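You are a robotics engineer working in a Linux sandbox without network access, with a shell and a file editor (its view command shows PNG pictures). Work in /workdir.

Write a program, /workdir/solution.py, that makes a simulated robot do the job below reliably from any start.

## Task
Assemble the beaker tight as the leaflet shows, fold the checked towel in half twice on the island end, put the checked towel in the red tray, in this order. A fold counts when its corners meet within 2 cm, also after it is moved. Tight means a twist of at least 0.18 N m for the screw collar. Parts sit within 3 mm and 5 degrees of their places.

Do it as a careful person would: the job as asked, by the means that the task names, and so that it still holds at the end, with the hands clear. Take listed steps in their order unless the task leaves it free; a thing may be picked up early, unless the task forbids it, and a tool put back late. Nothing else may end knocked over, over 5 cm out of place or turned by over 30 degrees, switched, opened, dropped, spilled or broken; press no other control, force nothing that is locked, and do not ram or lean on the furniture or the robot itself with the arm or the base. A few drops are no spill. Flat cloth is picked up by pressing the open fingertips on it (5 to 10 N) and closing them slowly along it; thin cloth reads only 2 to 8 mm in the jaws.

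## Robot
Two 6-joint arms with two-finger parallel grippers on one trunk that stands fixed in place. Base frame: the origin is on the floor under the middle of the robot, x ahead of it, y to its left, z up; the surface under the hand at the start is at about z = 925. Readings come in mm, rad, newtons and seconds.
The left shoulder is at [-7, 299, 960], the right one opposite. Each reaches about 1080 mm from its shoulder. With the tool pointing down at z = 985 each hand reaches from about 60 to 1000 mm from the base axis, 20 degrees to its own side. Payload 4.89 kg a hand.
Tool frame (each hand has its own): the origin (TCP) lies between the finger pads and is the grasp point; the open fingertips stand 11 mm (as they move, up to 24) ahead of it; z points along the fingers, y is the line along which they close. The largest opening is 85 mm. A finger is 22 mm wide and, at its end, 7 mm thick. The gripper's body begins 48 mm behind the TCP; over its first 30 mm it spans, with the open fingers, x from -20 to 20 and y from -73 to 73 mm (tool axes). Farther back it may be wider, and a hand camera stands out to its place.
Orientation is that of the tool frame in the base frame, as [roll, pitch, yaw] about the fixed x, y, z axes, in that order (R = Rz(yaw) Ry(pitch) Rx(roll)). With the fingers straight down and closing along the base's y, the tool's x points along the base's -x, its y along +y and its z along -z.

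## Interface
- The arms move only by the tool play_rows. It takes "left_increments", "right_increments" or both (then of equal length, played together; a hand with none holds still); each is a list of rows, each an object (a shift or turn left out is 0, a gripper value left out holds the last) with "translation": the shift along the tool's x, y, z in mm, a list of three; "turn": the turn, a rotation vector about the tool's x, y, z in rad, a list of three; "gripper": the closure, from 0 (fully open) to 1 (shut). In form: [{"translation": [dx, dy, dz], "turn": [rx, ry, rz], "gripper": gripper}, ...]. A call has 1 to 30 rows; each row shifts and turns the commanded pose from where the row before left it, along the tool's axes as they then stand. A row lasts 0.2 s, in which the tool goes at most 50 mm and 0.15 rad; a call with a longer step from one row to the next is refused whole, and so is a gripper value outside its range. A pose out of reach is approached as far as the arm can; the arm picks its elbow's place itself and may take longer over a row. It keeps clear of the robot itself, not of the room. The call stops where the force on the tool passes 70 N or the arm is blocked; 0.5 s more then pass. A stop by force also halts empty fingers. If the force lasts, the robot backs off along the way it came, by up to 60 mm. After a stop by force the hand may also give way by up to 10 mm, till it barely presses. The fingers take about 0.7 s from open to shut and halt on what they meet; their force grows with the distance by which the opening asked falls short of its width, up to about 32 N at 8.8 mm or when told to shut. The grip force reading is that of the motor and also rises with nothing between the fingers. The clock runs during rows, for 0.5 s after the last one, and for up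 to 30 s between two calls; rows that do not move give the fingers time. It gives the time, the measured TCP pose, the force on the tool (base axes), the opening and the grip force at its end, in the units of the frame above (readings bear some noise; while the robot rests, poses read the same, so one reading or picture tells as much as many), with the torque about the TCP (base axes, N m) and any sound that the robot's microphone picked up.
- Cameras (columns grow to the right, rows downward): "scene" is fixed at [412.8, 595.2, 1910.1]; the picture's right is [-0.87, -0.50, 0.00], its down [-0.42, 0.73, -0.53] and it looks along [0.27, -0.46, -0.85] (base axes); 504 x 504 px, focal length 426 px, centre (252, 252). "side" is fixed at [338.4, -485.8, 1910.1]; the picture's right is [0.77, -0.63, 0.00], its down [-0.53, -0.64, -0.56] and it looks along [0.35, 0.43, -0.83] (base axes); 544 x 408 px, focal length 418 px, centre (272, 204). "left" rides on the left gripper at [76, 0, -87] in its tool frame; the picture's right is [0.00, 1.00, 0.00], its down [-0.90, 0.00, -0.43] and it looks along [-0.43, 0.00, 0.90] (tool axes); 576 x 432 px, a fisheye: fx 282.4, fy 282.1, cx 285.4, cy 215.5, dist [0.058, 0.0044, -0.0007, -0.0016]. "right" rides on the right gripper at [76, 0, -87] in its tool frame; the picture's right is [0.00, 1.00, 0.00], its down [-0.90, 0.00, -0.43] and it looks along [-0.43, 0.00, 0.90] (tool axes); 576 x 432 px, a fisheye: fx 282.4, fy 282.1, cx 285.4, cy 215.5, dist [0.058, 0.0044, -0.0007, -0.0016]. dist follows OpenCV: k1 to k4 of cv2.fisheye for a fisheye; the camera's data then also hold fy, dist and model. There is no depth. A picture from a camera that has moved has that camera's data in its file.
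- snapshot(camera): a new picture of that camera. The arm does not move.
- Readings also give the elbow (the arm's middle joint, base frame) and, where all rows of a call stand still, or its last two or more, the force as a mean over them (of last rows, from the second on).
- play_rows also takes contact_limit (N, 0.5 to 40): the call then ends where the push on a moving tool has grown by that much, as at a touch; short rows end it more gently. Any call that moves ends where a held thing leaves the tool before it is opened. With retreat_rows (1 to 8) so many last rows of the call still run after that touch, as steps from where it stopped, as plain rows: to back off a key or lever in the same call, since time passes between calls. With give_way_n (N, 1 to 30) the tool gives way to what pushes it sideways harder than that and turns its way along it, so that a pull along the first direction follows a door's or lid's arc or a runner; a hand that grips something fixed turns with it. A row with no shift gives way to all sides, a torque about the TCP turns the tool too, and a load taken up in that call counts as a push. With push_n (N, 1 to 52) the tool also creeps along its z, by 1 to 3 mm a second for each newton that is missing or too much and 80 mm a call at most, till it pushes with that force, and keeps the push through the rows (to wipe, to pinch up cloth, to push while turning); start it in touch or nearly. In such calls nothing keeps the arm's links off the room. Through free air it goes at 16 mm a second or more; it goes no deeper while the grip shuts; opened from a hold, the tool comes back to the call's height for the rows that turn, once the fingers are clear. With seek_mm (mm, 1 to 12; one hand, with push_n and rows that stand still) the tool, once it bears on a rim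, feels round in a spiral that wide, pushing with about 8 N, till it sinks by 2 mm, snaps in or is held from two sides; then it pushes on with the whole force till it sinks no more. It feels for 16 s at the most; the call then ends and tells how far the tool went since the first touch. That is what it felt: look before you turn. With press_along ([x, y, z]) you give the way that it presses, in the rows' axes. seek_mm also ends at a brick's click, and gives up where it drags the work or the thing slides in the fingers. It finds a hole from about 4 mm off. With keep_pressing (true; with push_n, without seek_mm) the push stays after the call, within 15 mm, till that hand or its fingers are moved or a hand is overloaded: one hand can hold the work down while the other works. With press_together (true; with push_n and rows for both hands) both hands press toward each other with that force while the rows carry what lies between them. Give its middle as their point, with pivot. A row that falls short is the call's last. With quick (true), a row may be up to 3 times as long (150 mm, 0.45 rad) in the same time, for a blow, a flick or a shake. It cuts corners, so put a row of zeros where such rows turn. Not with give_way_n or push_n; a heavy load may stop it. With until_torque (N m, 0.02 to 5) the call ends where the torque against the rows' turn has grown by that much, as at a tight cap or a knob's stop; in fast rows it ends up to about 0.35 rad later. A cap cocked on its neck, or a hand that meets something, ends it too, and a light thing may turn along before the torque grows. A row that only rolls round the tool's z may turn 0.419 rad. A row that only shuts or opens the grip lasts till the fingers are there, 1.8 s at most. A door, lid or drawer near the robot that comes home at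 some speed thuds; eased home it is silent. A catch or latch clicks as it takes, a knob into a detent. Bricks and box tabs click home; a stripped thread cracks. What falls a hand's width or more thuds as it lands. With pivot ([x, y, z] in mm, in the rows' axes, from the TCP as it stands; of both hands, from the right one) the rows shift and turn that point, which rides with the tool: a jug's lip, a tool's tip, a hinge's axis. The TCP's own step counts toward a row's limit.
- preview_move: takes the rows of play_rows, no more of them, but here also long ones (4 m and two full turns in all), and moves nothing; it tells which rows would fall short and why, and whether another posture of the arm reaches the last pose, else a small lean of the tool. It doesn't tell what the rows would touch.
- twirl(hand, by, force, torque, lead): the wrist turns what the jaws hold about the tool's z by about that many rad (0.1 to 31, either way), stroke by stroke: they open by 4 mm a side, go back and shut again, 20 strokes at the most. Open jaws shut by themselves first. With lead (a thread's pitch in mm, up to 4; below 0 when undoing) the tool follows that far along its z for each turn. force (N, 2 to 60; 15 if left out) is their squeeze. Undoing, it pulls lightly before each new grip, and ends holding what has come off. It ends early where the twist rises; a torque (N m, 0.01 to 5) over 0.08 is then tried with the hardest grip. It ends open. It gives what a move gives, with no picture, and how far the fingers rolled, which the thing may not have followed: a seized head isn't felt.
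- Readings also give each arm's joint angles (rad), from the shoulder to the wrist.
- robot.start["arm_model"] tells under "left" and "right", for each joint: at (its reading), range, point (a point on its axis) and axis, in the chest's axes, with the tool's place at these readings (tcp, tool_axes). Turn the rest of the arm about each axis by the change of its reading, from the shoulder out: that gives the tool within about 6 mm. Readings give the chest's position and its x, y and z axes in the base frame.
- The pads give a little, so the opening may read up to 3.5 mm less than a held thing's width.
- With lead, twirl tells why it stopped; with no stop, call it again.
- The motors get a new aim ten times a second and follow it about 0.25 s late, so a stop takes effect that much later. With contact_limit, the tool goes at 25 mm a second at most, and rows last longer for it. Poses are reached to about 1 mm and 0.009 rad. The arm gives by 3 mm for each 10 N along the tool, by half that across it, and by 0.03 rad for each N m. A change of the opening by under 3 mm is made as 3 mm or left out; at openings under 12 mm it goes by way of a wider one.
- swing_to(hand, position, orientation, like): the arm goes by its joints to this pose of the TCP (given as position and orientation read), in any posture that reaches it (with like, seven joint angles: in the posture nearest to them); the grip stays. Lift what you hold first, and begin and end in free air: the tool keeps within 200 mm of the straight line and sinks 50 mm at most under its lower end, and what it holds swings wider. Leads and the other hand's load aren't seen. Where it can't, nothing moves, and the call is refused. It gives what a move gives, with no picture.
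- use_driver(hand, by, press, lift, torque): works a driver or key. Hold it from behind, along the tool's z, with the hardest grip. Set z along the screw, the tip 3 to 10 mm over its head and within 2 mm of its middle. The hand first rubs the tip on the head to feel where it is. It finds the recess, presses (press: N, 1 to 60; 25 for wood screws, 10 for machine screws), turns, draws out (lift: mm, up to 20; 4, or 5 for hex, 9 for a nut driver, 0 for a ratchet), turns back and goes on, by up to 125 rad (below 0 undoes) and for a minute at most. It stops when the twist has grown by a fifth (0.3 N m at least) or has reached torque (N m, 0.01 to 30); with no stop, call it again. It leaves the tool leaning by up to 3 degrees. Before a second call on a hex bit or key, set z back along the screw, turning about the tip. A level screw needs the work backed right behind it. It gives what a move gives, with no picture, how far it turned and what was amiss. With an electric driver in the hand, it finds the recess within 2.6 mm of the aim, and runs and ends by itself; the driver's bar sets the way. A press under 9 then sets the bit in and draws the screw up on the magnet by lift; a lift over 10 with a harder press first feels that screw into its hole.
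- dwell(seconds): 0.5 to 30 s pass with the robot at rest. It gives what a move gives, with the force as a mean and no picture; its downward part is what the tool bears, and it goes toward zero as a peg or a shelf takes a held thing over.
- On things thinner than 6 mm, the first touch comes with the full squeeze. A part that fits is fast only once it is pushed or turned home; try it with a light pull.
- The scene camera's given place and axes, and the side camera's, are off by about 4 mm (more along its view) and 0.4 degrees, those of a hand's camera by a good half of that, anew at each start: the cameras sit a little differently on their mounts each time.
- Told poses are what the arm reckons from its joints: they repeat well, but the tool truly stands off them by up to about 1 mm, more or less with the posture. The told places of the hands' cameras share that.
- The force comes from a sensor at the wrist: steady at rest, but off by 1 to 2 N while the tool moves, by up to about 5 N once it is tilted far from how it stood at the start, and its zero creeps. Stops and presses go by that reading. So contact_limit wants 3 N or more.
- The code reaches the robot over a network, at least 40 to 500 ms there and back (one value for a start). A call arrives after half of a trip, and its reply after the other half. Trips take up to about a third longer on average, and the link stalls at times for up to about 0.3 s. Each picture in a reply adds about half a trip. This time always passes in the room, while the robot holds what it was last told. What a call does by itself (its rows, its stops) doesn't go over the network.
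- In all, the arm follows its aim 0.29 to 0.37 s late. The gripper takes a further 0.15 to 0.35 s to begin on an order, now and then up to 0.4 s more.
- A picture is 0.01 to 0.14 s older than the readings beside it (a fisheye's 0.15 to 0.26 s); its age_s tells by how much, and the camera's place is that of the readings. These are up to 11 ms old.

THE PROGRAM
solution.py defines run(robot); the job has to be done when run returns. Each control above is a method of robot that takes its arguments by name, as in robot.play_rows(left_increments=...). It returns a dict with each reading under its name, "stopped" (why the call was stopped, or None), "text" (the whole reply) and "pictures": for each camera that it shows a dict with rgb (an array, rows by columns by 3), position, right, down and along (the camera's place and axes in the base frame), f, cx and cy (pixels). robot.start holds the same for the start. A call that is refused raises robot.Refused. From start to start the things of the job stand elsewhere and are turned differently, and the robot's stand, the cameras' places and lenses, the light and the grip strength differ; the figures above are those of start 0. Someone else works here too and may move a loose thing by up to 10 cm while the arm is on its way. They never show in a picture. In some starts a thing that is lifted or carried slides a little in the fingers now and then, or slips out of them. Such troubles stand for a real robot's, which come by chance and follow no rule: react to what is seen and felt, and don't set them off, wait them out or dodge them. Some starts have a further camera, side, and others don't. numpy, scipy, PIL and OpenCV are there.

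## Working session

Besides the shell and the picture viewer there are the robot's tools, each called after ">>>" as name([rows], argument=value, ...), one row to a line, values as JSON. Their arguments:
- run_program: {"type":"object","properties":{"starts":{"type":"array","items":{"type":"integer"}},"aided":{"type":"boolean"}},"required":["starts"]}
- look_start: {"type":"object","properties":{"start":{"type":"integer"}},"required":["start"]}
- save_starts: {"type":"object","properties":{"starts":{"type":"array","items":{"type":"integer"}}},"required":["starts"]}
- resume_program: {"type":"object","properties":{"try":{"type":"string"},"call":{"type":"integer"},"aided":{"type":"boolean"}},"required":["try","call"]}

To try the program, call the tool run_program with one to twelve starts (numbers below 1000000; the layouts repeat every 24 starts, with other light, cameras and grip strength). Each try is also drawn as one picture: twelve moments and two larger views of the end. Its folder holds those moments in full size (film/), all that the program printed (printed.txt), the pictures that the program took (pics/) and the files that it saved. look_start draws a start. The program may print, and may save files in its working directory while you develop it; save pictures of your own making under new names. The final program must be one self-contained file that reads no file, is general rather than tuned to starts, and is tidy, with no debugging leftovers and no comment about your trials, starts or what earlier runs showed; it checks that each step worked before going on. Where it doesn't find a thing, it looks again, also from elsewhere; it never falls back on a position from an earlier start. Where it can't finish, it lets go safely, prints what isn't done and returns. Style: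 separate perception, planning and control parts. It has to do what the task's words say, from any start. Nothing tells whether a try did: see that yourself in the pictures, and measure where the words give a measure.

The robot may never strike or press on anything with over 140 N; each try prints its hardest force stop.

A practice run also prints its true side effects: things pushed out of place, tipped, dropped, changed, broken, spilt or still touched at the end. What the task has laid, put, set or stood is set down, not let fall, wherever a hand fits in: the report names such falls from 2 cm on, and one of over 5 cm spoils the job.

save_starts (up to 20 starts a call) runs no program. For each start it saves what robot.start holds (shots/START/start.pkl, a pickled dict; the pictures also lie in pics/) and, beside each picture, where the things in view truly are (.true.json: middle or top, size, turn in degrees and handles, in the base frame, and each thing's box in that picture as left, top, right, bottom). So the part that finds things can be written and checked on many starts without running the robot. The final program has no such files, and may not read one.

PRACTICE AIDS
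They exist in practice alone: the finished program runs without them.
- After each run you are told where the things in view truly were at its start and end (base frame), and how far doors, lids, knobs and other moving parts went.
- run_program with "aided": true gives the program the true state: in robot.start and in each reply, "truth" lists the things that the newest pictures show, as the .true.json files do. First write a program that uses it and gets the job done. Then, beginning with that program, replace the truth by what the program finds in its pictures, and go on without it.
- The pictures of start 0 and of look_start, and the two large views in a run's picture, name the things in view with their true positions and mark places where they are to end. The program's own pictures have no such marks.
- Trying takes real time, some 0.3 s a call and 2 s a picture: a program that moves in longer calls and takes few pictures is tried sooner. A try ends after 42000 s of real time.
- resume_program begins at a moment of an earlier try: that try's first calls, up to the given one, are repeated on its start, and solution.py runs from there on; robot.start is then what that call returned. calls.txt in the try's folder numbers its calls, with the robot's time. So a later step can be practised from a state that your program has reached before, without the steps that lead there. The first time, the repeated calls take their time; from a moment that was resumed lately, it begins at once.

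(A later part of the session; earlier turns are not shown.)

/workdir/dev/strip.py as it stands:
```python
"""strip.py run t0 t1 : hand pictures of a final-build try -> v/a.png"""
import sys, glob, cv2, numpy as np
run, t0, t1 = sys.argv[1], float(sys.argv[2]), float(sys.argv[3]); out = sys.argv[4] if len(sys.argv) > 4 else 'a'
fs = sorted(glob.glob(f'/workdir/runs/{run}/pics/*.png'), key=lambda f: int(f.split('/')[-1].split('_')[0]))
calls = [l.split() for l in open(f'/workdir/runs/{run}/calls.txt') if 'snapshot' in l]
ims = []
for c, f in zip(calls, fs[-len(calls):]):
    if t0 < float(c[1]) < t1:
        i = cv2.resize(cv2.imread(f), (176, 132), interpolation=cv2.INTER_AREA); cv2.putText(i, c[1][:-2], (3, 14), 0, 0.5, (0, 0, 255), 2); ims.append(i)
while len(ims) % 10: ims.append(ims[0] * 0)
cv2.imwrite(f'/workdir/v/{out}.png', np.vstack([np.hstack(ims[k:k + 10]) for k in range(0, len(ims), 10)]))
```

>>> run_program(starts=[240,241,242,243,244,245,246,247,248,249,250,251], aided=false)

```text
start 240: the program ran to its end; ended at 896 s after 424 calls; force stops 0; side effects: none; picture: runs/114_start240/film.png
truly, at the start (base frame, mm): beaker cup middle [552.0, -256.0, 990.0], turned 13.0 degrees; handle ring middle [827.0, -219.0, 958.0], turned -179.0 degrees; spout middle [670.0, -317.0, 957.0], turned 119.0 degrees; screw collar middle [589.0, -374.0, 948.0], turned -77.0 degrees; spout cover middle [766.0, -387.0, 959.0], turned -73.0 degrees; checked towel middle [700.0, 63.0, 926.0], its own corners [[551.0, 267.0, 926.0], [550.0, -144.0, 926.0], [850.0, -144.0, 926.0], [848.0, 267.0, 926.0]], 100% lying open; island end top [640.0, -62.0, 925.0], turned -90.0 degrees; tray top [630.0, 393.0, 929.0], turned -87.0 degrees
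truly, at the end (base frame, mm): beaker cup middle [436.0, -405.0, 978.0], turned 6.0 degrees; handle ring middle [436.0, -405.0, 993.0], turned 173.0 degrees; spout middle [436.0, -405.0, 1044.0], turned 112.0 degrees; screw collar middle [436.0, -405.0, 1030.0], turned 95.0 degrees; spout cover middle [436.0, -405.0, 1056.0], turned -76.0 degrees; checked towel middle [618.0, 399.0, 932.0], its own corners [[518.0, 467.0, 932.0], [519.0, 465.0, 933.0], [524.0, 466.0, 943.0], [519.0, 469.0, 930.0]], 26% lying open; island end top [640.0, -62.0, 925.0], turned -90.0 degrees; tray top [630.0, 393.0, 929.0], turned -87.0 degrees; red tray middle [630.0, 393.0, 942.0], turned -87.0 degrees; orange t-shirt middle [661.0, -539.0, 955.0], its own corners (two of the hem, then the upper outer ends) [[629.0, -550.0, 934.0], [655.0, -557.0, 926.0], [719.0, -625.0, 926.0], [634.0, -439.0, 927.0]], the middle of its top edge [705.0, -522.0, 927.0], 21% lying open
truly, parts that move: island top drawer slides from 0 (shut) to 428 (open) mm: 0 at the start, 0 to 0 on the way, 0 at the end; island second drawer slides from 0 (shut) to 428 (open) mm: 0 at the start, 0 to 0 on the way, 0 at the end

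start 241: the program ran to its end; ended at 778 s after 393 calls; force stops 0; side effects: none; picture: runs/114_start241/film.png
truly, at the start (base frame, mm): beaker cup middle [633.0, -244.0, 990.0], turned -81.0 degrees; handle ring middle [885.0, -337.0, 970.0], turned -91.0 degrees; spout middle [777.0, -244.0, 957.0], turned -126.0 degrees; screw collar middle [641.0, -393.0, 948.0], turned 57.0 degrees; spout cover middle [766.0, -412.0, 959.0], turned -13.0 degrees; checked towel middle [726.0, 17.0, 926.0], its own corners [[574.0, 220.0, 926.0], [579.0, -192.0, 926.0], [879.0, -188.0, 926.0], [871.0, 224.0, 926.0]], 100% lying open; island end top [690.0, -113.0, 925.0], turned -90.0 degrees; tray top [693.0, 371.0, 929.0], turned -90.0 degrees
truly, at the end (base frame, mm): beaker cup middle [519.0, -454.0, 978.0], turned -90.0 degrees; handle ring middle [519.0, -455.0, 993.0], turned 171.0 degrees; spout middle [519.0, -455.0, 1044.0], turned -138.0 degrees; screw collar middle [519.0, -454.0, 1030.0], turned -133.0 degrees; spout cover middle [519.0, -454.0, 1056.0], turned -13.0 degrees; checked towel middle [678.0, 378.0, 932.0], its own corners [[582.0, 453.0, 931.0], [583.0, 450.0, 933.0], [586.0, 446.0, 943.0], [584.0, 455.0, 930.0]], 27% lying open; island end top [690.0, -113.0, 925.0], turned -90.0 degrees; tray top [693.0, 371.0, 929.0], turned -90.0 degrees; red tray middle [693.0, 371.0, 942.0], turned -90.0 degrees; beaker leaflet middle [1037.0, 256.0, 1058.0], turned -96.0 degrees; orange t-shirt middle [711.0, -589.0, 955.0], its own corners (two of the hem, then the upper outer ends) [[679.0, -600.0, 934.0], [705.0, -607.0, 926.0], [769.0, -675.0, 926.0], [684.0, -489.0, 927.0]], the middle of its top edge [755.0, -572.0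, 927.0], 21% lying open
truly, parts that move: island top drawer slides from 0 (shut) to 428 (open) mm: 0 at the start, 0 to 0 on the way, 0 at the end; island second drawer slides from 0 (shut) to 428 (open) mm: 0 at the start, 0 to 0 on the way, 0 at the end

start 242: the program ran to its end; ended at 821 s after 410 calls; force stops 0; side effects: none; picture: runs/114_start242/film.png
truly, at the start (base frame, mm): beaker cup middle [589.0, -241.0, 990.0], turned 102.0 degrees; handle ring middle [820.0, -273.0, 958.0], turned 19.0 degrees; spout middle [700.0, -142.0, 957.0], turned 27.0 degrees; screw collar middle [556.0, -337.0, 944.0], turned 118.0 degrees; spout cover middle [672.0, -257.0, 959.0], turned 10.0 degrees; checked towel middle [676.0, 121.0, 926.0], its own corners [[536.0, 332.0, 926.0], [517.0, -79.0, 926.0], [817.0, -92.0, 926.0], [833.0, 319.0, 926.0]], 100% lying open; island end top [640.0, -12.0, 925.0], turned -90.0 degrees; tray top [672.0, 436.0, 929.0], turned -93.0 degrees; drying board middle [695.0, -224.0, 957.0], turned -85.0 degrees
truly, at the end (base frame, mm): beaker cup middle [428.0, -388.0, 978.0], turned 95.0 degrees; handle ring middle [428.0, -388.0, 993.0], turned 172.0 degrees; spout middle [428.0, -388.0, 1044.0], turned 18.0 degrees; screw collar middle [428.0, -388.0, 1030.0], turned 41.0 degrees; spout cover middle [428.0, -388.0, 1056.0], turned 10.0 degrees; checked towel middle [660.0, 447.0, 932.0], its own corners [[567.0, 523.0, 931.0], [566.0, 519.0, 933.0], [567.0, 517.0, 937.0], [568.0, 523.0, 930.0]], 26% lying open; island end top [640.0, -12.0, 925.0], turned -90.0 degrees; tray top [672.0, 436.0, 929.0], turned -93.0 degrees; red tray middle [672.0, 436.0, 942.0], turned -93.0 degrees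; orange t-shirt middle [661.0, -489.0, 955.0], its own corners (two of the hem, then the upper outer ends) [[629.0, -500.0, 934.0], [655.0, -507.0, 926.0], [719.0, -575.0, 926.0], [634.0, -389.0, 927.0]], the middle of its top edge [705.0, -472.0, 927.0], 21% lying open; beaker leaflet middle [982.0, 345.0, 1058.0], turned -88.0 degrees
truly, parts that move: island second drawer slides from 0 (shut) to 428 (open) mm: 0 at the start, 0 to 0 on the way, 0 at the end

start 243: the program ran to its end; ended at 953 s after 455 calls; force stops 0; side effects: none; picture: runs/114_start243/film.png
truly, at the start (base frame, mm): beaker cup middle [692.0, -198.0, 990.0], turned -141.0 degrees; handle ring middle [934.0, -303.0, 958.0], turned -25.0 degrees; spout middle [805.0, -150.0, 957.0], turned 168.0 degrees; screw collar middle [685.0, -284.0, 948.0], turned -92.0 degrees; spout cover middle [763.0, -283.0, 959.0], turned 178.0 degrees; checked towel middle [821.0, 110.0, 926.0], its own corners [[670.0, 313.0, 926.0], [673.0, -98.0, 926.0], [973.0, -95.0, 926.0], [967.0, 316.0, 926.0]], 100% lying open; island end top [740.0, -13.0, 925.0], turned -90.0 degrees; tray top [805.0, 442.0, 929.0], turned -91.0 degrees; drying board middle [792.0, -233.0, 957.0], turned -92.0 degrees; orange t-shirt middle [761.0, -489.0, 955.0], its own corners (two of the hem, then the upper outer ends) [[729.0, -500.0, 934.0], [755.0, -507.0, 926.0], [819.0, -575.0, 926.0], [734.0, -389.0, 927.0]], the middle of its top edge [805.0, -472.0, 927.0], 21% lying open
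truly, at the end (base frame, mm): beaker cup middle [524.0, -350.0, 978.0], turned -142.0 degrees; handle ring middle [524.0, -350.0, 993.0], turned -1.0 degrees; spout middle [524.0, -350.0, 1044.0], turned 165.0 degrees; screw collar middle [524.0, -350.0, 1030.0], turned 63.0 degrees; spout cover middle [524.0, -350.0, 1056.0], turned 169.0 degrees; checked towel middle [789.0, 457.0, 932.0], its own corners [[688.0, 523.0, 932.0], [694.0, 525.0, 934.0], [699.0, 525.0, 942.0], [690.0, 525.0, 930.0]], 27% lying open; island end top [740.0, -13.0, 925.0], turned -90.0 degrees; tray top [805.0, 442.0, 929.0], turned -91.0 degrees; red tray middle [805.0, 442.0, 942.0], turned -91.0 degrees; beaker leaflet middle [1120.0, 338.0, 1058.0], turned -90.0 degrees
truly, parts that move: cordless lamp button slides from 0 (shut) to 3 (open) mm: -0 at the start, -0 to -0 on the way, -0 at the end; island top drawer slides from 0 (shut) to 428 (open) mm: 0 at the start, 0 to 0 on the way, 0 at the end; island second drawer slides from 0 (shut) to 428 (open) mm: 0 at the start, 0 to 0 on the way, 0 at the end

start 244: the program ran to its end; ended at 1018 s after 555 calls; force stops 0; side effects: none; picture: runs/114_start244/film.png
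truly, at the start (base frame, mm): beaker cup middle [638.0, -254.0, 990.0], turned 75.0 degrees; handle ring middle [885.0, -362.0, 958.0], turned -5.0 degrees; spout middle [751.0, -206.0, 957.0], turned 46.0 degrees; screw collar middle [625.0, -342.0, 948.0], turned 136.0 degrees; spout cover middle [748.0, -347.0, 959.0], turned -147.0 degrees; checked towel middle [737.0, 69.0, 926.0], its own corners [[602.0, 284.0, 926.0], [573.0, -127.0, 926.0], [872.0, -148.0, 926.0], [899.0, 263.0, 926.0]], 100% lying open; island end top [690.0, -62.0, 925.0], turned -90.0 degrees; tray top [709.0, 400.0, 929.0], turned -98.0 degrees; drying board middle [757.0, -269.0, 957.0], turned -94.0 degrees; orange t-shirt middle [711.0, -539.0, 955.0], its own corners (two of the hem, then the upper outer ends) [[679.0, -550.0, 934.0], [705.0, -557.0, 926.0], [769.0, -625.0, 926.0], [684.0, -439.0, 927.0]], the middle of its top edge [755.0, -522.0, 927.0], 21% lying open
truly, at the end (base frame, mm): beaker cup middle [481.0, -381.0, 978.0], turned 76.0 degrees; handle ring middle [481.0, -381.0, 993.0], turned -1.0 degrees; spout middle [481.0, -381.0, 1044.0], turned 46.0 degrees; screw collar middle [481.0, -381.0, 1030.0], turned -44.0 degrees; spout cover middle [481.0, -381.0, 1056.0], turned -146.0 degrees; checked towel middle [701.0, 411.0, 932.0], its own corners [[610.0, 491.0, 932.0], [613.0, 490.0, 933.0], [613.0, 487.0, 941.0], [611.0, 491.0, 930.0]], 26% lying open; island end top [690.0, -62.0, 925.0], turned -90.0 degrees; tray top [709.0, 400.0, 929.0], turned -98.0 degrees; red tray middle [709.0, 400.0, 942.0], turned -98.0 degrees; beaker leaflet middle [1028.0, 285.0, 1058.0], turned -92.0 degrees; orange t-shirt middle [711.0, -539.0, 955.0], its own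 corners (two of the hem, then the upper outer ends) [[679.0, -550.0, 934.0], [705.0, -557.0, 926.0], [769.0, -625.0, 926.0], [684.0, -439.0, 927.0]], the middle of its top edge [755.0, -522.0, 927.0], 21% lying open
truly, parts that move: island top drawer slides from 0 (shut) to 428 (open) mm: 0 at the start, 0 to 0 on the way, 0 at the end; island second drawer slides from 0 (shut) to 428 (open) mm: 0 at the start, 0 to 0 on the way, 0 at the end

start 245: the program ran to its end; ended at 730 s after 398 calls; force stops 0; side effects: none; picture: runs/114_start245/film.png
truly, at the start (base frame, mm): beaker cup middle [600.0, -352.0, 990.0], turned 93.0 degrees; handle ring middle [904.0, -478.0, 958.0], turned -176.0 degrees; spout middle [759.0, -401.0, 957.0], turned -134.0 degrees; screw collar middle [612.0, -454.0, 948.0], turned 146.0 degrees; spout cover middle [733.0, -537.0, 959.0], turned 4.0 degrees; checked towel middle [779.0, -86.0, 926.0], its own corners [[618.0, 111.0, 926.0], [641.0, -301.0, 926.0], [940.0, -284.0, 926.0], [916.0, 127.0, 926.0]], 100% lying open; island end top [690.0, -212.0, 925.0], turned -90.0 degrees; tray top [720.0, 247.0, 929.0], turned -91.0 degrees
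truly, at the end (base frame, mm): beaker cup middle [486.0, -550.0, 978.0], turned 91.0 degrees; handle ring middle [486.0, -550.0, 993.0], turned 178.0 degrees; spout middle [486.0, -549.0, 1044.0], turned -138.0 degrees; screw collar middle [486.0, -550.0, 1030.0], turned -59.0 degrees; spout cover middle [486.0, -550.0, 1056.0], turned 25.0 degrees; checked towel middle [708.0, 255.0, 932.0], its own corners [[613.0, 328.0, 931.0], [613.0, 324.0, 933.0], [617.0, 323.0, 944.0], [615.0, 329.0, 930.0]], 26% lying open; island end top [690.0, -212.0, 925.0], turned -90.0 degrees; tray top [720.0, 247.0, 929.0], turned -91.0 degrees; red tray middle [720.0, 247.0, 942.0], turned -91.0 degrees; beaker leaflet middle [1071.0, 150.0, 1058.0], turned -84.0 degrees
truly, parts that move: island top drawer slides from 0 (shut) to 428 (open) mm: 0 at the start, 0 to 0 on the way, 0 at the end; island second drawer slides from 0 (shut) to 428 (open) mm: 0 at the start, 0 to 0 on the way, 0 at the end

start 246: the program ran to its end; ended at 798 s after 409 calls; force stops 0; side effects: none; picture: runs/114_start246/film.png
truly, at the start (base frame, mm): beaker cup middle [556.0, -352.0, 990.0], turned 47.0 degrees; handle ring middle [859.0, -332.0, 958.0], turned 60.0 degrees; spout middle [725.0, -324.0, 957.0], turned -177.0 degrees; screw collar middle [575.0, -513.0, 948.0], turned -137.0 degrees; spout cover middle [739.0, -499.0, 959.0], turned -88.0 degrees; checked towel middle [700.0, -87.0, 926.0], its own corners [[551.0, 117.0, 926.0], [550.0, -294.0, 926.0], [850.0, -294.0, 926.0], [848.0, 117.0, 926.0]], 100% lying open; island end top [640.0, -212.0, 925.0], turned -90.0 degrees; tray top [694.0, 249.0, 929.0], turned -97.0 degrees; drying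 board middle [708.0, -423.0, 957.0], turned -90.0 degrees
truly, at the end (base frame, mm): beaker cup middle [427.0, -542.0, 978.0], turned 45.0 degrees; handle ring middle [427.0, -543.0, 993.0], turned 178.0 degrees; spout middle [427.0, -542.0, 1044.0], turned -180.0 degrees; screw collar middle [427.0, -542.0, 1030.0], turned 52.0 degrees; spout cover middle [427.0, -542.0, 1056.0], turned -87.0 degrees; checked towel middle [679.0, 254.0, 932.0], its own corners [[595.0, 341.0, 932.0], [596.0, 338.0, 933.0], [598.0, 335.0, 941.0], [596.0, 343.0, 930.0]], 27% lying open; island end top [640.0, -212.0, 925.0], turned -90.0 degrees; tray top [694.0, 249.0, 929.0], turned -97.0 degrees; red tray middle [694.0, 249.0, 942.0], turned -97.0 degrees; beaker leaflet middle [1016.0, 152.0, 1058.0], turned -92.0 degrees; drying board middle [708.0, -423.0, 957.0], turned -90.0 degrees
truly, parts that move: cordless lamp button slides from 0 (shut) to 3 (open) mm: -0 at the start, -0 to -0 on the way, -0 at the end; island top drawer slides from 0 (shut) to 428 (open) mm: 0 at the start, 0 to 0 on the way, 0 at the end; island second drawer slides from 0 (shut) to 428 (open) mm: 0 at the start, 0 to 0 on the way, 0 at the end

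start 247: the program ran to its end; ended at 819 s after 410 calls; force stops 1, the hardest at 70 N; side effects: none; picture: runs/114_start247/film.png
truly, at the start (base frame, mm): beaker cup middle [653.0, -241.0, 990.0], turned 0.0 degrees; handle ring middle [911.0, -266.0, 949.0], turned -10.0 degrees; spout middle [781.0, -260.0, 957.0], turned -98.0 degrees; screw collar middle [640.0, -374.0, 948.0], turned -32.0 degrees; spout cover middle [765.0, -437.0, 959.0], turned -152.0 degrees; checked towel middle [800.0, 13.0, 926.0], its own corners [[651.0, 218.0, 926.0], [650.0, -194.0, 926.0], [950.0, -194.0, 926.0], [948.0, 217.0, 926.0]], 100% lying open; island end top [740.0, -112.0, 925.0], turned -90.0 degrees; tray top [694.0, 359.0, 929.0], turned -85.0 degrees
truly, at the end (base frame, mm): beaker cup middle [517.0, -447.0, 978.0], turned -6.0 degrees; handle ring middle [517.0, -447.0, 993.0], turned 177.0 degrees; spout middle [516.0, -446.0, 1044.0], turned -108.0 degrees; screw collar middle [517.0, -447.0, 1030.0], turned 142.0 degrees; spout cover middle [517.0, -447.0, 1056.0], turned -152.0 degrees; checked towel middle [677.0, 367.0, 932.0], its own corners [[575.0, 426.0, 932.0], [575.0, 426.0, 933.0], [576.0, 427.0, 941.0], [575.0, 427.0, 930.0]], 26% lying open; island end top [740.0, -112.0, 925.0], turned -90.0 degrees; tray top [694.0, 359.0, 929.0], turned -85.0 degrees; red tray middle [694.0, 359.0, 942.0], turned -85.0 degrees
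truly, parts that move: island top drawer slides from 0 (shut) to 428 (open) mm: 0 at the start, 0 to 0 on the way, 0 at the end; island second drawer slides from 0 (shut) to 428 (open) mm: 0 at the start, 0 to 0 on the way, 0 at the end

start 248: the program ran to its end; ended at 862 s after 397 calls; force stops 0; side effects: none; picture: runs/114_start248/film.png
truly, at the start (base frame, mm): beaker cup middle [671.0, -261.0, 990.0], turned -177.0 degrees; handle ring middle [888.0, -186.0, 942.0], turned 158.0 degrees; spout middle [772.0, -281.0, 957.0], turned -79.0 degrees; screw collar middle [670.0, -353.0, 948.0], turned -114.0 degrees; spout cover middle [778.0, -432.0, 959.0], turned 139.0 degrees; checked towel middle [800.0, 13.0, 926.0], its own corners [[651.0, 217.0, 926.0], [650.0, -194.0, 926.0], [950.0, -194.0, 926.0], [948.0, 217.0, 926.0]], 100% lying open; island end top [740.0, -113.0, 925.0], turned -90.0 degrees; tray top [718.0, 354.0, 929.0], turned -89.0 degrees
truly, at the end (base frame, mm): beaker cup middle [534.0, -484.0, 978.0], turned 176.0 degrees; handle ring middle [535.0, -484.0, 993.0], turned -7.0 degrees; spout middle [534.0, -484.0, 1044.0], turned -89.0 degrees; screw collar middle [534.0, -484.0, 1030.0], turned 38.0 degrees; spout cover middle [534.0, -484.0, 1056.0], turned 139.0 degrees; checked towel middle [699.0, 367.0, 932.0], its own corners [[600.0, 433.0, 932.0], [602.0, 433.0, 933.0], [604.0, 432.0, 939.0], [600.0, 434.0, 930.0]], 26% lying open; island end top [740.0, -113.0, 925.0], turned -90.0 degrees; tray top [718.0, 354.0, 929.0], turned -89.0 degrees; red tray middle [718.0, 354.0, 942.0], turned -89.0 degrees
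truly, parts that move: island second drawer slides from 0 (shut) to 428 (open) mm: 0 at the start, 0 to 0 on the way, 0 at the end

start 249: the program ran to its end; ended at 1425 s after 702 calls; force stops 0; side effects: none; picture: runs/114_start249/film.png
truly, at the start (base frame, mm): beaker cup middle [603.0, -184.0, 990.0], turned 162.0 degrees; handle ring middle [796.0, -356.0, 949.0], turned 12.0 degrees; spout middle [603.0, -383.0, 957.0], turned -59.0 degrees; screw collar middle [596.0, -299.0, 948.0], turned -18.0 degrees; spout cover middle [807.0, -214.0, 959.0], turned -42.0 degrees; checked towel middle [696.0, 77.0, 926.0], its own corners [[550.0, 284.0, 926.0], [543.0, -128.0, 926.0], [843.0, -132.0, 926.0], [847.0, 279.0, 926.0]], 100% lying open; island end top [640.0, -62.0, 925.0], turned -90.0 degrees; tray top [675.0, 408.0, 929.0], turned -96.0 degrees; drying board middle [679.0, -277.0, 957.0], turned -91.0 degrees; orange t-shirt middle [661.0, -539.0, 955.0], its own corners (two of the hem, then the upper outer ends) [[629.0, -550.0, 934.0], [655.0, -557.0, 926.0], [719.0, -625.0, 926.0], [634.0, -439.0, 927.0]], the middle of its top edge [705.0, -522.0, 927.0], 21% lying open
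truly, at the end (base frame, mm): beaker cup middle [413.0, -396.0, 978.0], turned 160.0 degrees; handle ring middle [413.0, -396.0, 993.0], turned 177.0 degrees; spout middle [413.0, -396.0, 1044.0], turned -67.0 degrees; screw collar middle [413.0, -396.0, 1030.0], turned 137.0 degrees; spout cover middle [413.0, -396.0, 1056.0], turned 48.0 degrees; checked towel middle [665.0, 418.0, 932.0], its own corners [[577.0, 501.0, 931.0], [575.0, 497.0, 933.0], [579.0, 495.0, 940.0], [579.0, 502.0, 930.0]], 27% lying open; island end top [640.0, -62.0, 925.0], turned -90.0 degrees; tray top [675.0, 408.0, 929.0], turned -96.0 degrees; red tray middle [675.0, 408.0, 942.0], turned -96.0 degrees; orange t-shirt middle [661.0, -539.0, 955.0], its own corners (two of the hem, then the upper outer ends) [[629.0, -550.0, 934.0], [655.0, -557.0, 926.0], [719.0, -625.0, 926.0], [634.0, -439.0, 927.0]], the middle of its top edge [705.0, -522.0, 927.0], 21% lying open; beaker leaflet middle [960.0, 278.0, 1058.0], turned -88.0 degrees; drying board middle [679.0, -277.0, 957.0], turned -91.0 degrees
truly, parts that move: island top drawer slides from 0 (shut) to 428 (open) mm: 0 at the start, 0 to 0 on the way, 0 at the end; cordless lamp button slides from 0 (shut) to 3 (open) mm: -0 at the start, -0 to -0 on the way, -0 at the end; island second drawer slides from 0 (shut) to 428 (open) mm: 0 at the start, 0 to 0 on the way, 0 at the end

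start 250: the program ran to its end; ended at 809 s after 426 calls; force stops 0; side effects: none; picture: runs/114_start250/film.png
truly, at the start (base frame, mm): beaker cup middle [734.0, -408.0, 990.0], turned 115.0 degrees; handle ring middle [908.0, -355.0, 958.0], turned -156.0 degrees; spout middle [750.0, -325.0, 957.0], turned -4.0 degrees; screw collar middle [612.0, -415.0, 948.0], turned 87.0 degrees; spout cover middle [582.0, -520.0, 955.0], turned -68.0 degrees; checked towel middle [750.0, -87.0, 926.0], its own corners [[601.0, 117.0, 926.0], [600.0, -294.0, 926.0], [900.0, -294.0, 926.0], [898.0, 117.0, 926.0]], 100% lying open; island end top [690.0, -212.0, 925.0], turned -90.0 degrees; tray top [623.0, 261.0, 929.0], turned -86.0 degrees; red tray middle [623.0, 261.0, 942.0], turned -86.0 degrees; drying board middle [750.0, -433.0, 957.0], turned -90.0 degrees
truly, at the end (base frame, mm): beaker cup middle [472.0, -612.0, 978.0], turned 113.0 degrees; handle ring middle [472.0, -612.0, 993.0], turned -1.0 degrees; spout middle [472.0, -612.0, 1044.0], turned -8.0 degrees; screw collar middle [472.0, -612.0, 1030.0], turned -118.0 degrees; spout cover middle [472.0, -612.0, 1056.0], turned -67.0 degrees; checked towel middle [611.0, 270.0, 932.0], its own corners [[511.0, 333.0, 932.0], [508.0, 330.0, 932.0], [512.0, 330.0, 940.0], [510.0, 333.0, 930.0]], 26% lying open; island end top [690.0, -212.0, 925.0], turned -90.0 degrees; tray top [623.0, 261.0, 929.0], turned -86.0 degrees; red tray middle [623.0, 261.0, 942.0], turned -86.0 degrees

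start 251: the program ran to its end; ended at 971 s after 449 calls; force stops 0; side effects: none; picture: runs/114_start251/film.png
truly, at the start (base frame, mm): beaker cup middle [709.0, -280.0, 990.0], turned -162.0 degrees; handle ring middle [875.0, -290.0, 964.0], turned 109.0 degrees; spout middle [801.0, -417.0, 957.0], turned -172.0 degrees; screw collar middle [609.0, -366.0, 948.0], turned -18.0 degrees; spout cover middle [612.0, -276.0, 959.0], turned -163.0 degrees; checked towel middle [716.0, 29.0, 926.0], its own corners [[569.0, 235.0, 926.0], [564.0, -176.0, 926.0], [863.0, -180.0, 926.0], [867.0, 232.0, 926.0]], 99% lying open; island end top [690.0, -113.0, 925.0], turned -90.0 degrees; tray top [682.0, 350.0, 929.0], turned -86.0 degrees
truly, at the end (base frame, mm): beaker cup middle [475.0, -465.0, 978.0], turned -160.0 degrees; handle ring middle [474.0, -466.0, 993.0], turned -12.0 degrees; spout middle [475.0, -465.0, 1044.0], turned 174.0 degrees; screw collar middle [475.0, -465.0, 1030.0], turned 107.0 degrees; spout cover middle [475.0, -465.0, 1056.0], turned -167.0 degrees; checked towel middle [663.0, 363.0, 932.0], its own corners [[561.0, 427.0, 931.0], [562.0, 426.0, 933.0], [562.0, 425.0, 939.0], [562.0, 430.0, 930.0]], 26% lying open; island end top [690.0, -113.0, 925.0], turned -90.0 degrees; tray top [681.0, 353.0, 929.0], turned -87.0 degrees; red tray middle [681.0, 353.0, 942.0], turned -87.0 degrees; orange t-shirt middle [711.0, -589.0, 955.0], its own corners (two of the hem, then the upper outer ends) [[679.0, -600.0, 934.0], [705.0, -607.0, 926.0], [769.0, -675.0, 926.0], [684.0, -489.0, 927.0]], the middle of its top edge [755.0, -572.0, 927.0], 21% lying open; beaker leaflet middle [1032.0, 239.0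, 1058.0], turned -91.0 degrees
truly, parts that move: island top drawer slides from 0 (shut) to 428 (open) mm: 0 at the start, 0 to 0 on the way, 0 at the end; island second drawer slides from 0 (shut) to 428 (open) mm: 0 at the start, 0 to 0 on the way, 0 at the end
```

```bash
cd /workdir; for s in 240 241 242 243 244 245 246 247 248 249 250 251; do echo -n "$s printed: "; wc -c < runs/114_start$s/printed.txt; done; ls runs/114_start247; grep -n -i -E "force|stop" runs/114_start247/calls.txt | cut -c1-260 | head -20; head -5 runs/114_start247/calls.txt | cut -c1-200; python dev/strip.py 114_start249 28 1200 a; python dev/strip.py 114_start244 28 800 b
```

```text
240 printed: 0
241 printed: 0
242 printed: 0
243 printed: 0
244 printed: 0
245 printed: 0
246 printed: 0
247 printed: 0
248 printed: 0
249 printed: 0
250 printed: 0
251 printed: 0
calls.txt
film
film.png
pics
printed.txt
solution.py
1 1.6 s play_rows
2 5.7 s play_rows
3 6.7 s play_rows
4 6.9 s snapshot
5 8.2 s play_rows
```

View /workdir/runs/114_start247/film.png

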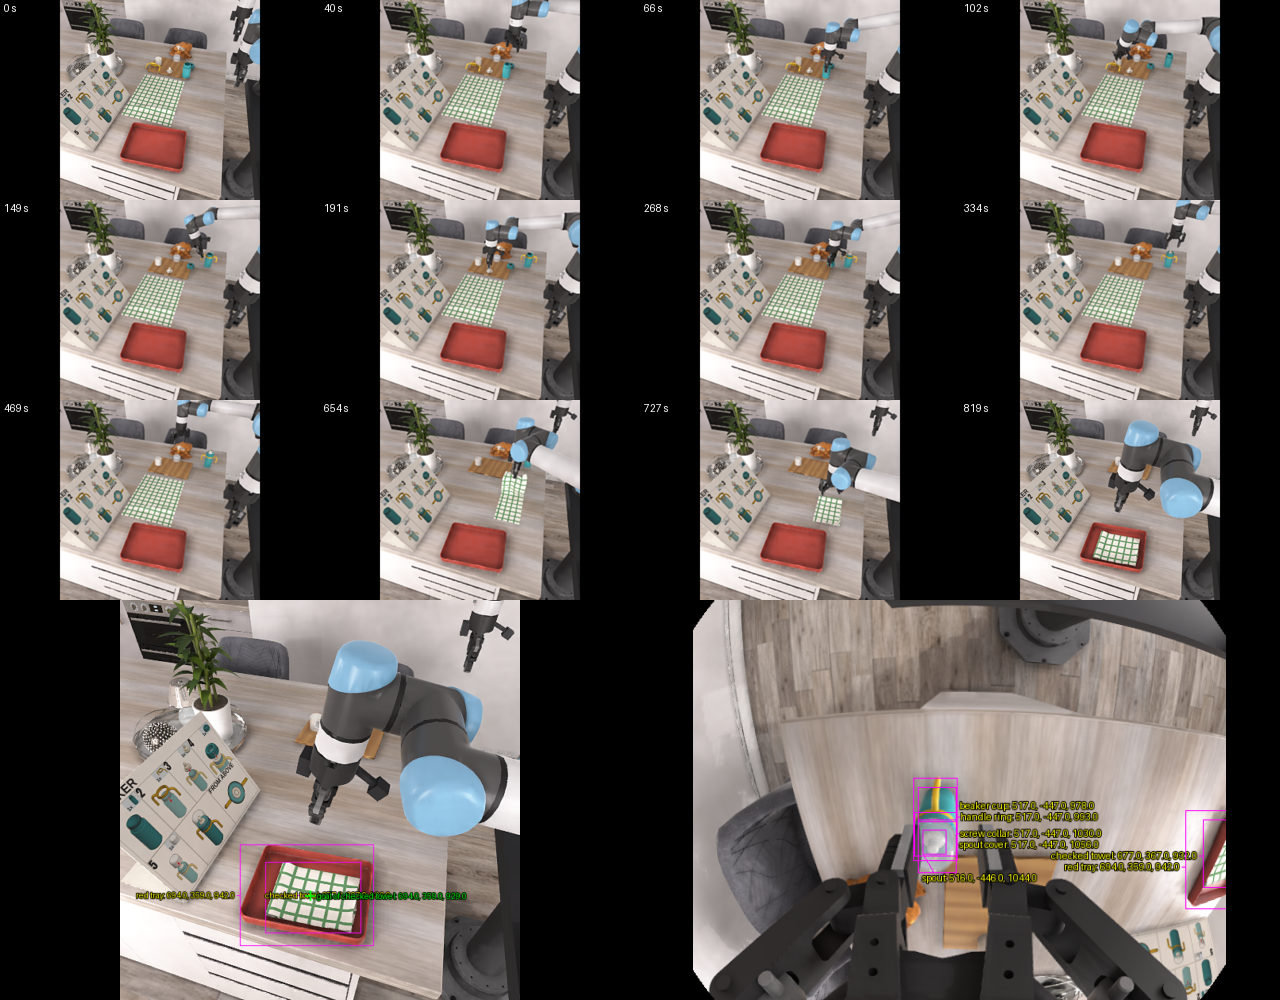

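View /workdir/v/a.png

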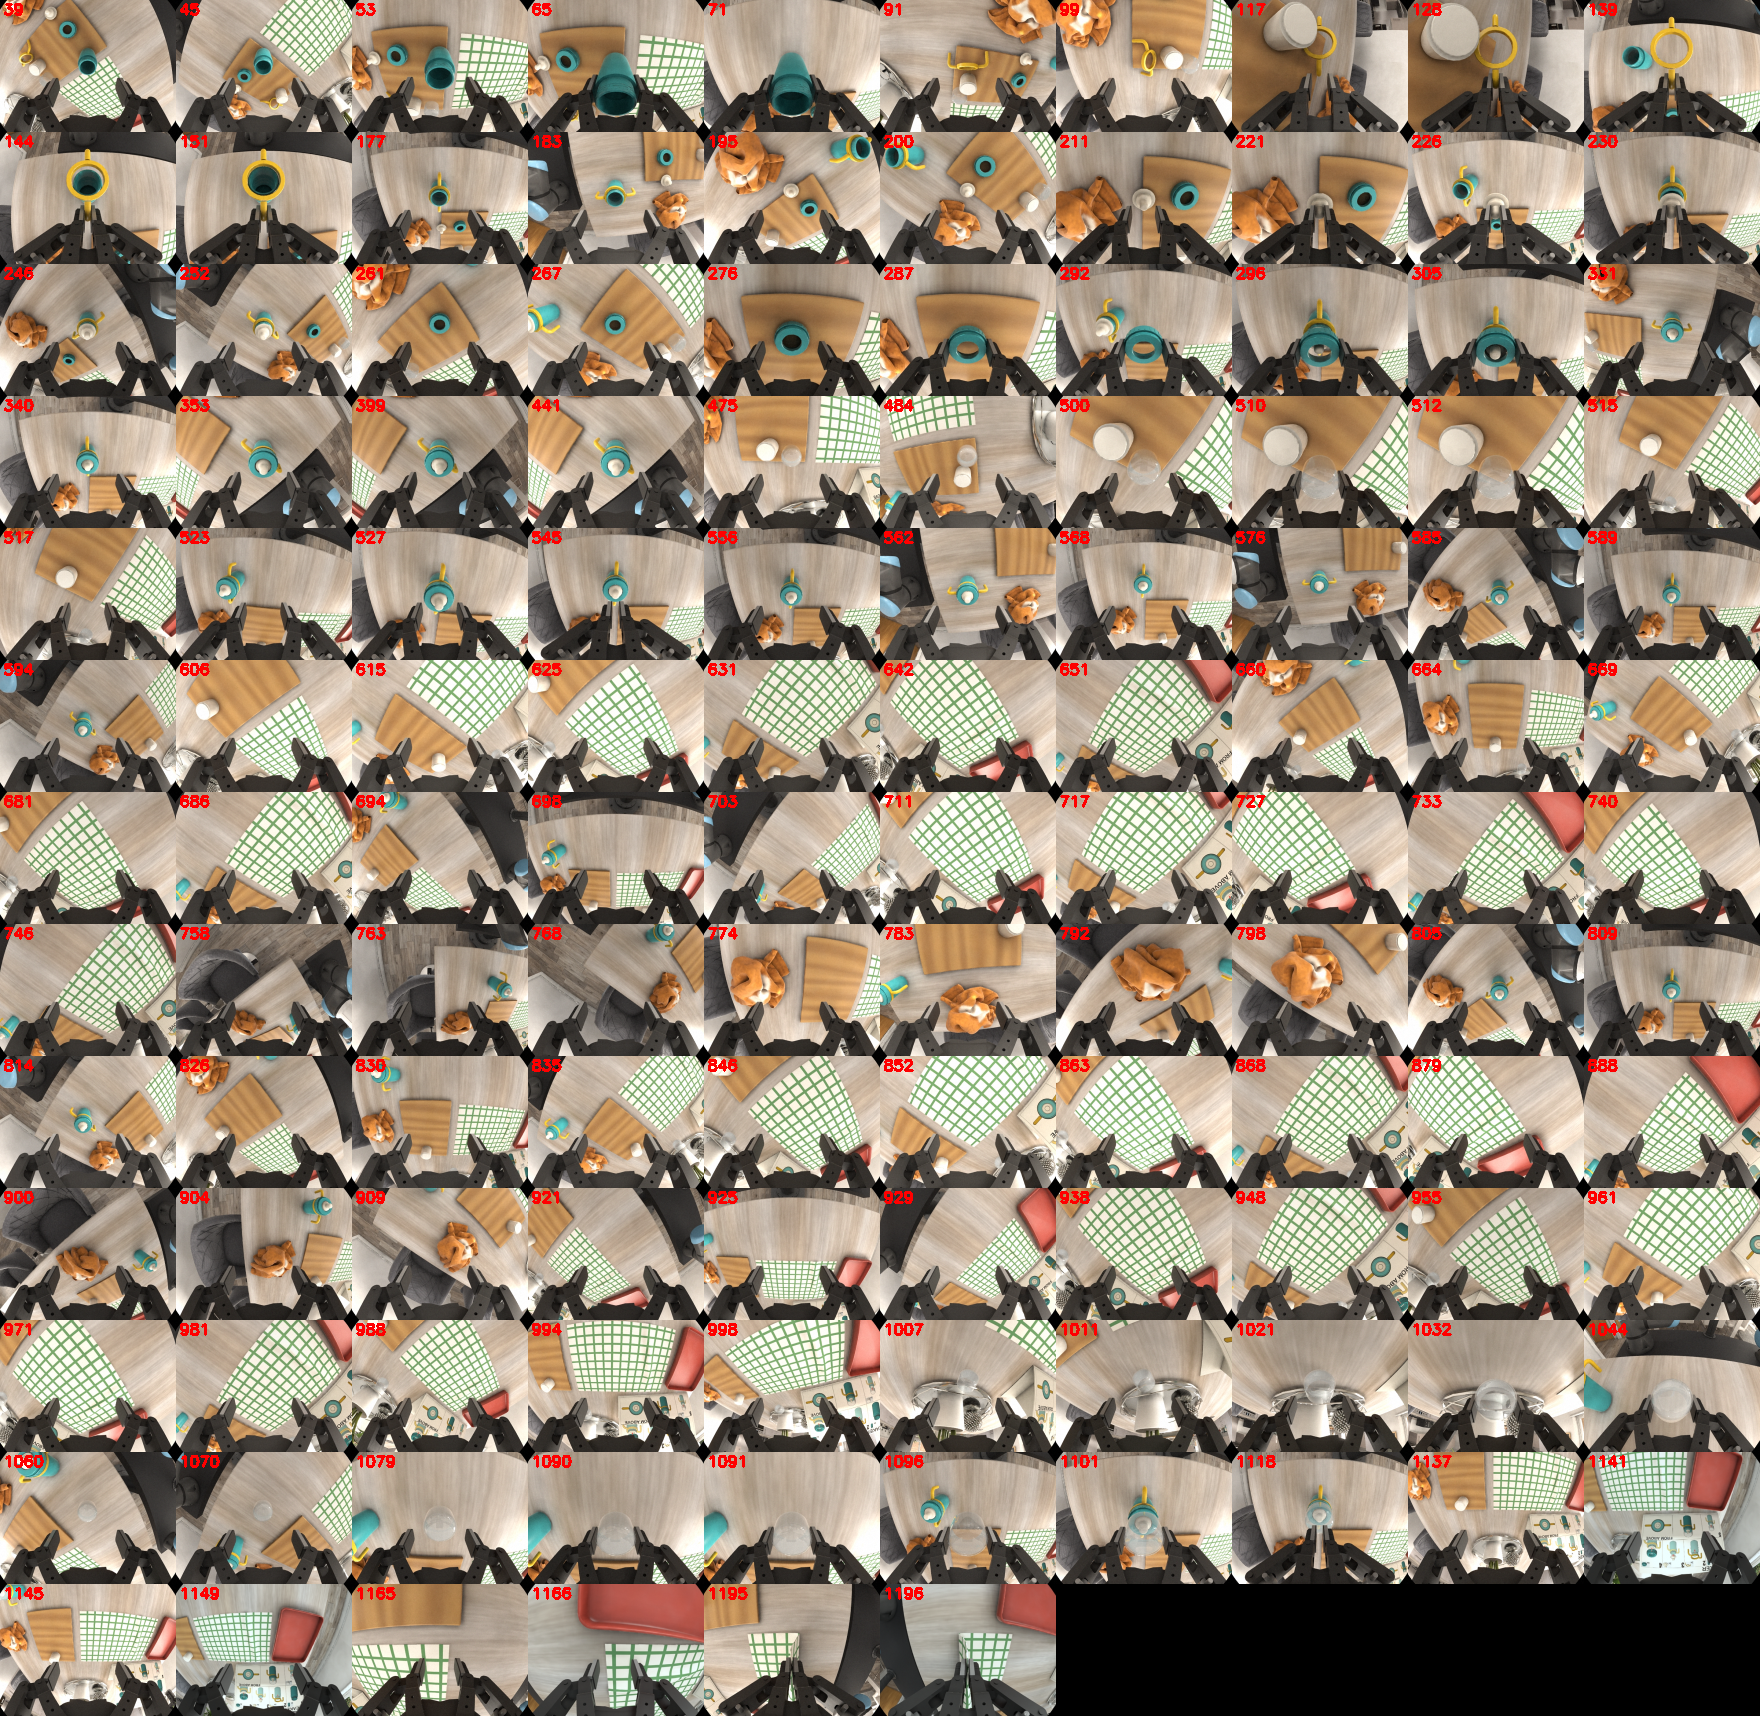

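View /workdir/v/b.png

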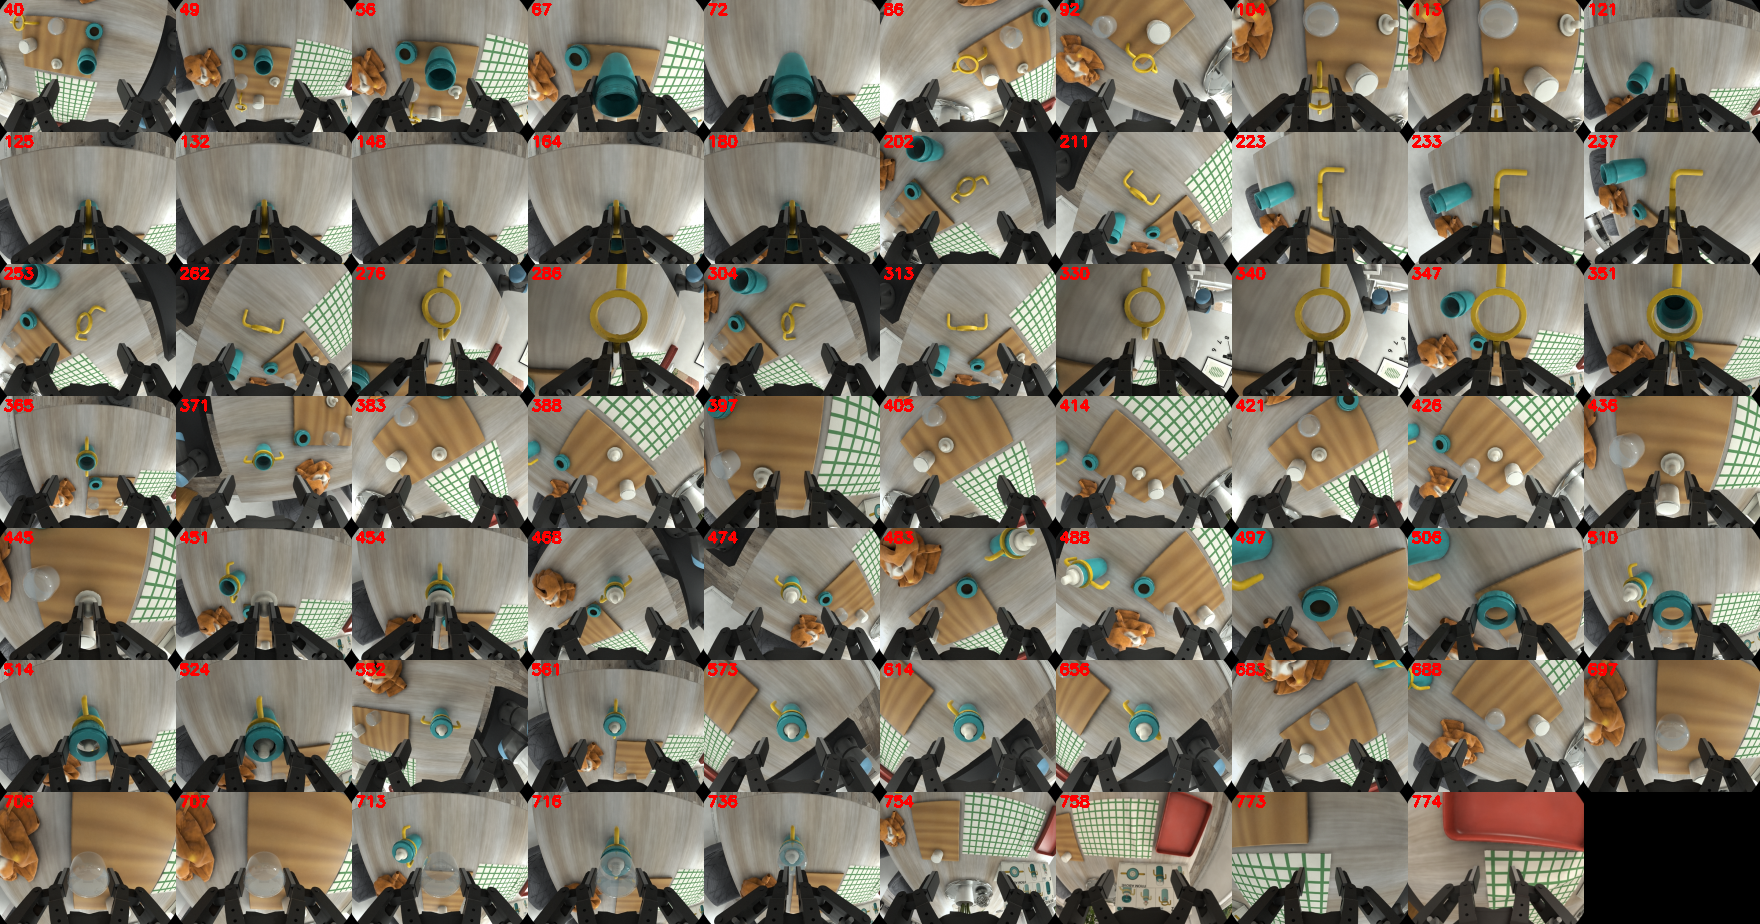

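```bash
cd /workdir && python dev/strip.py 114_start247 28 830 c; awk '{print $4}' runs/114_start247/calls.txt | sort | uniq -c; awk 'NF>4' runs/114_start247/calls.txt | head
```

```text
    344 play_rows
     66 snapshot
```

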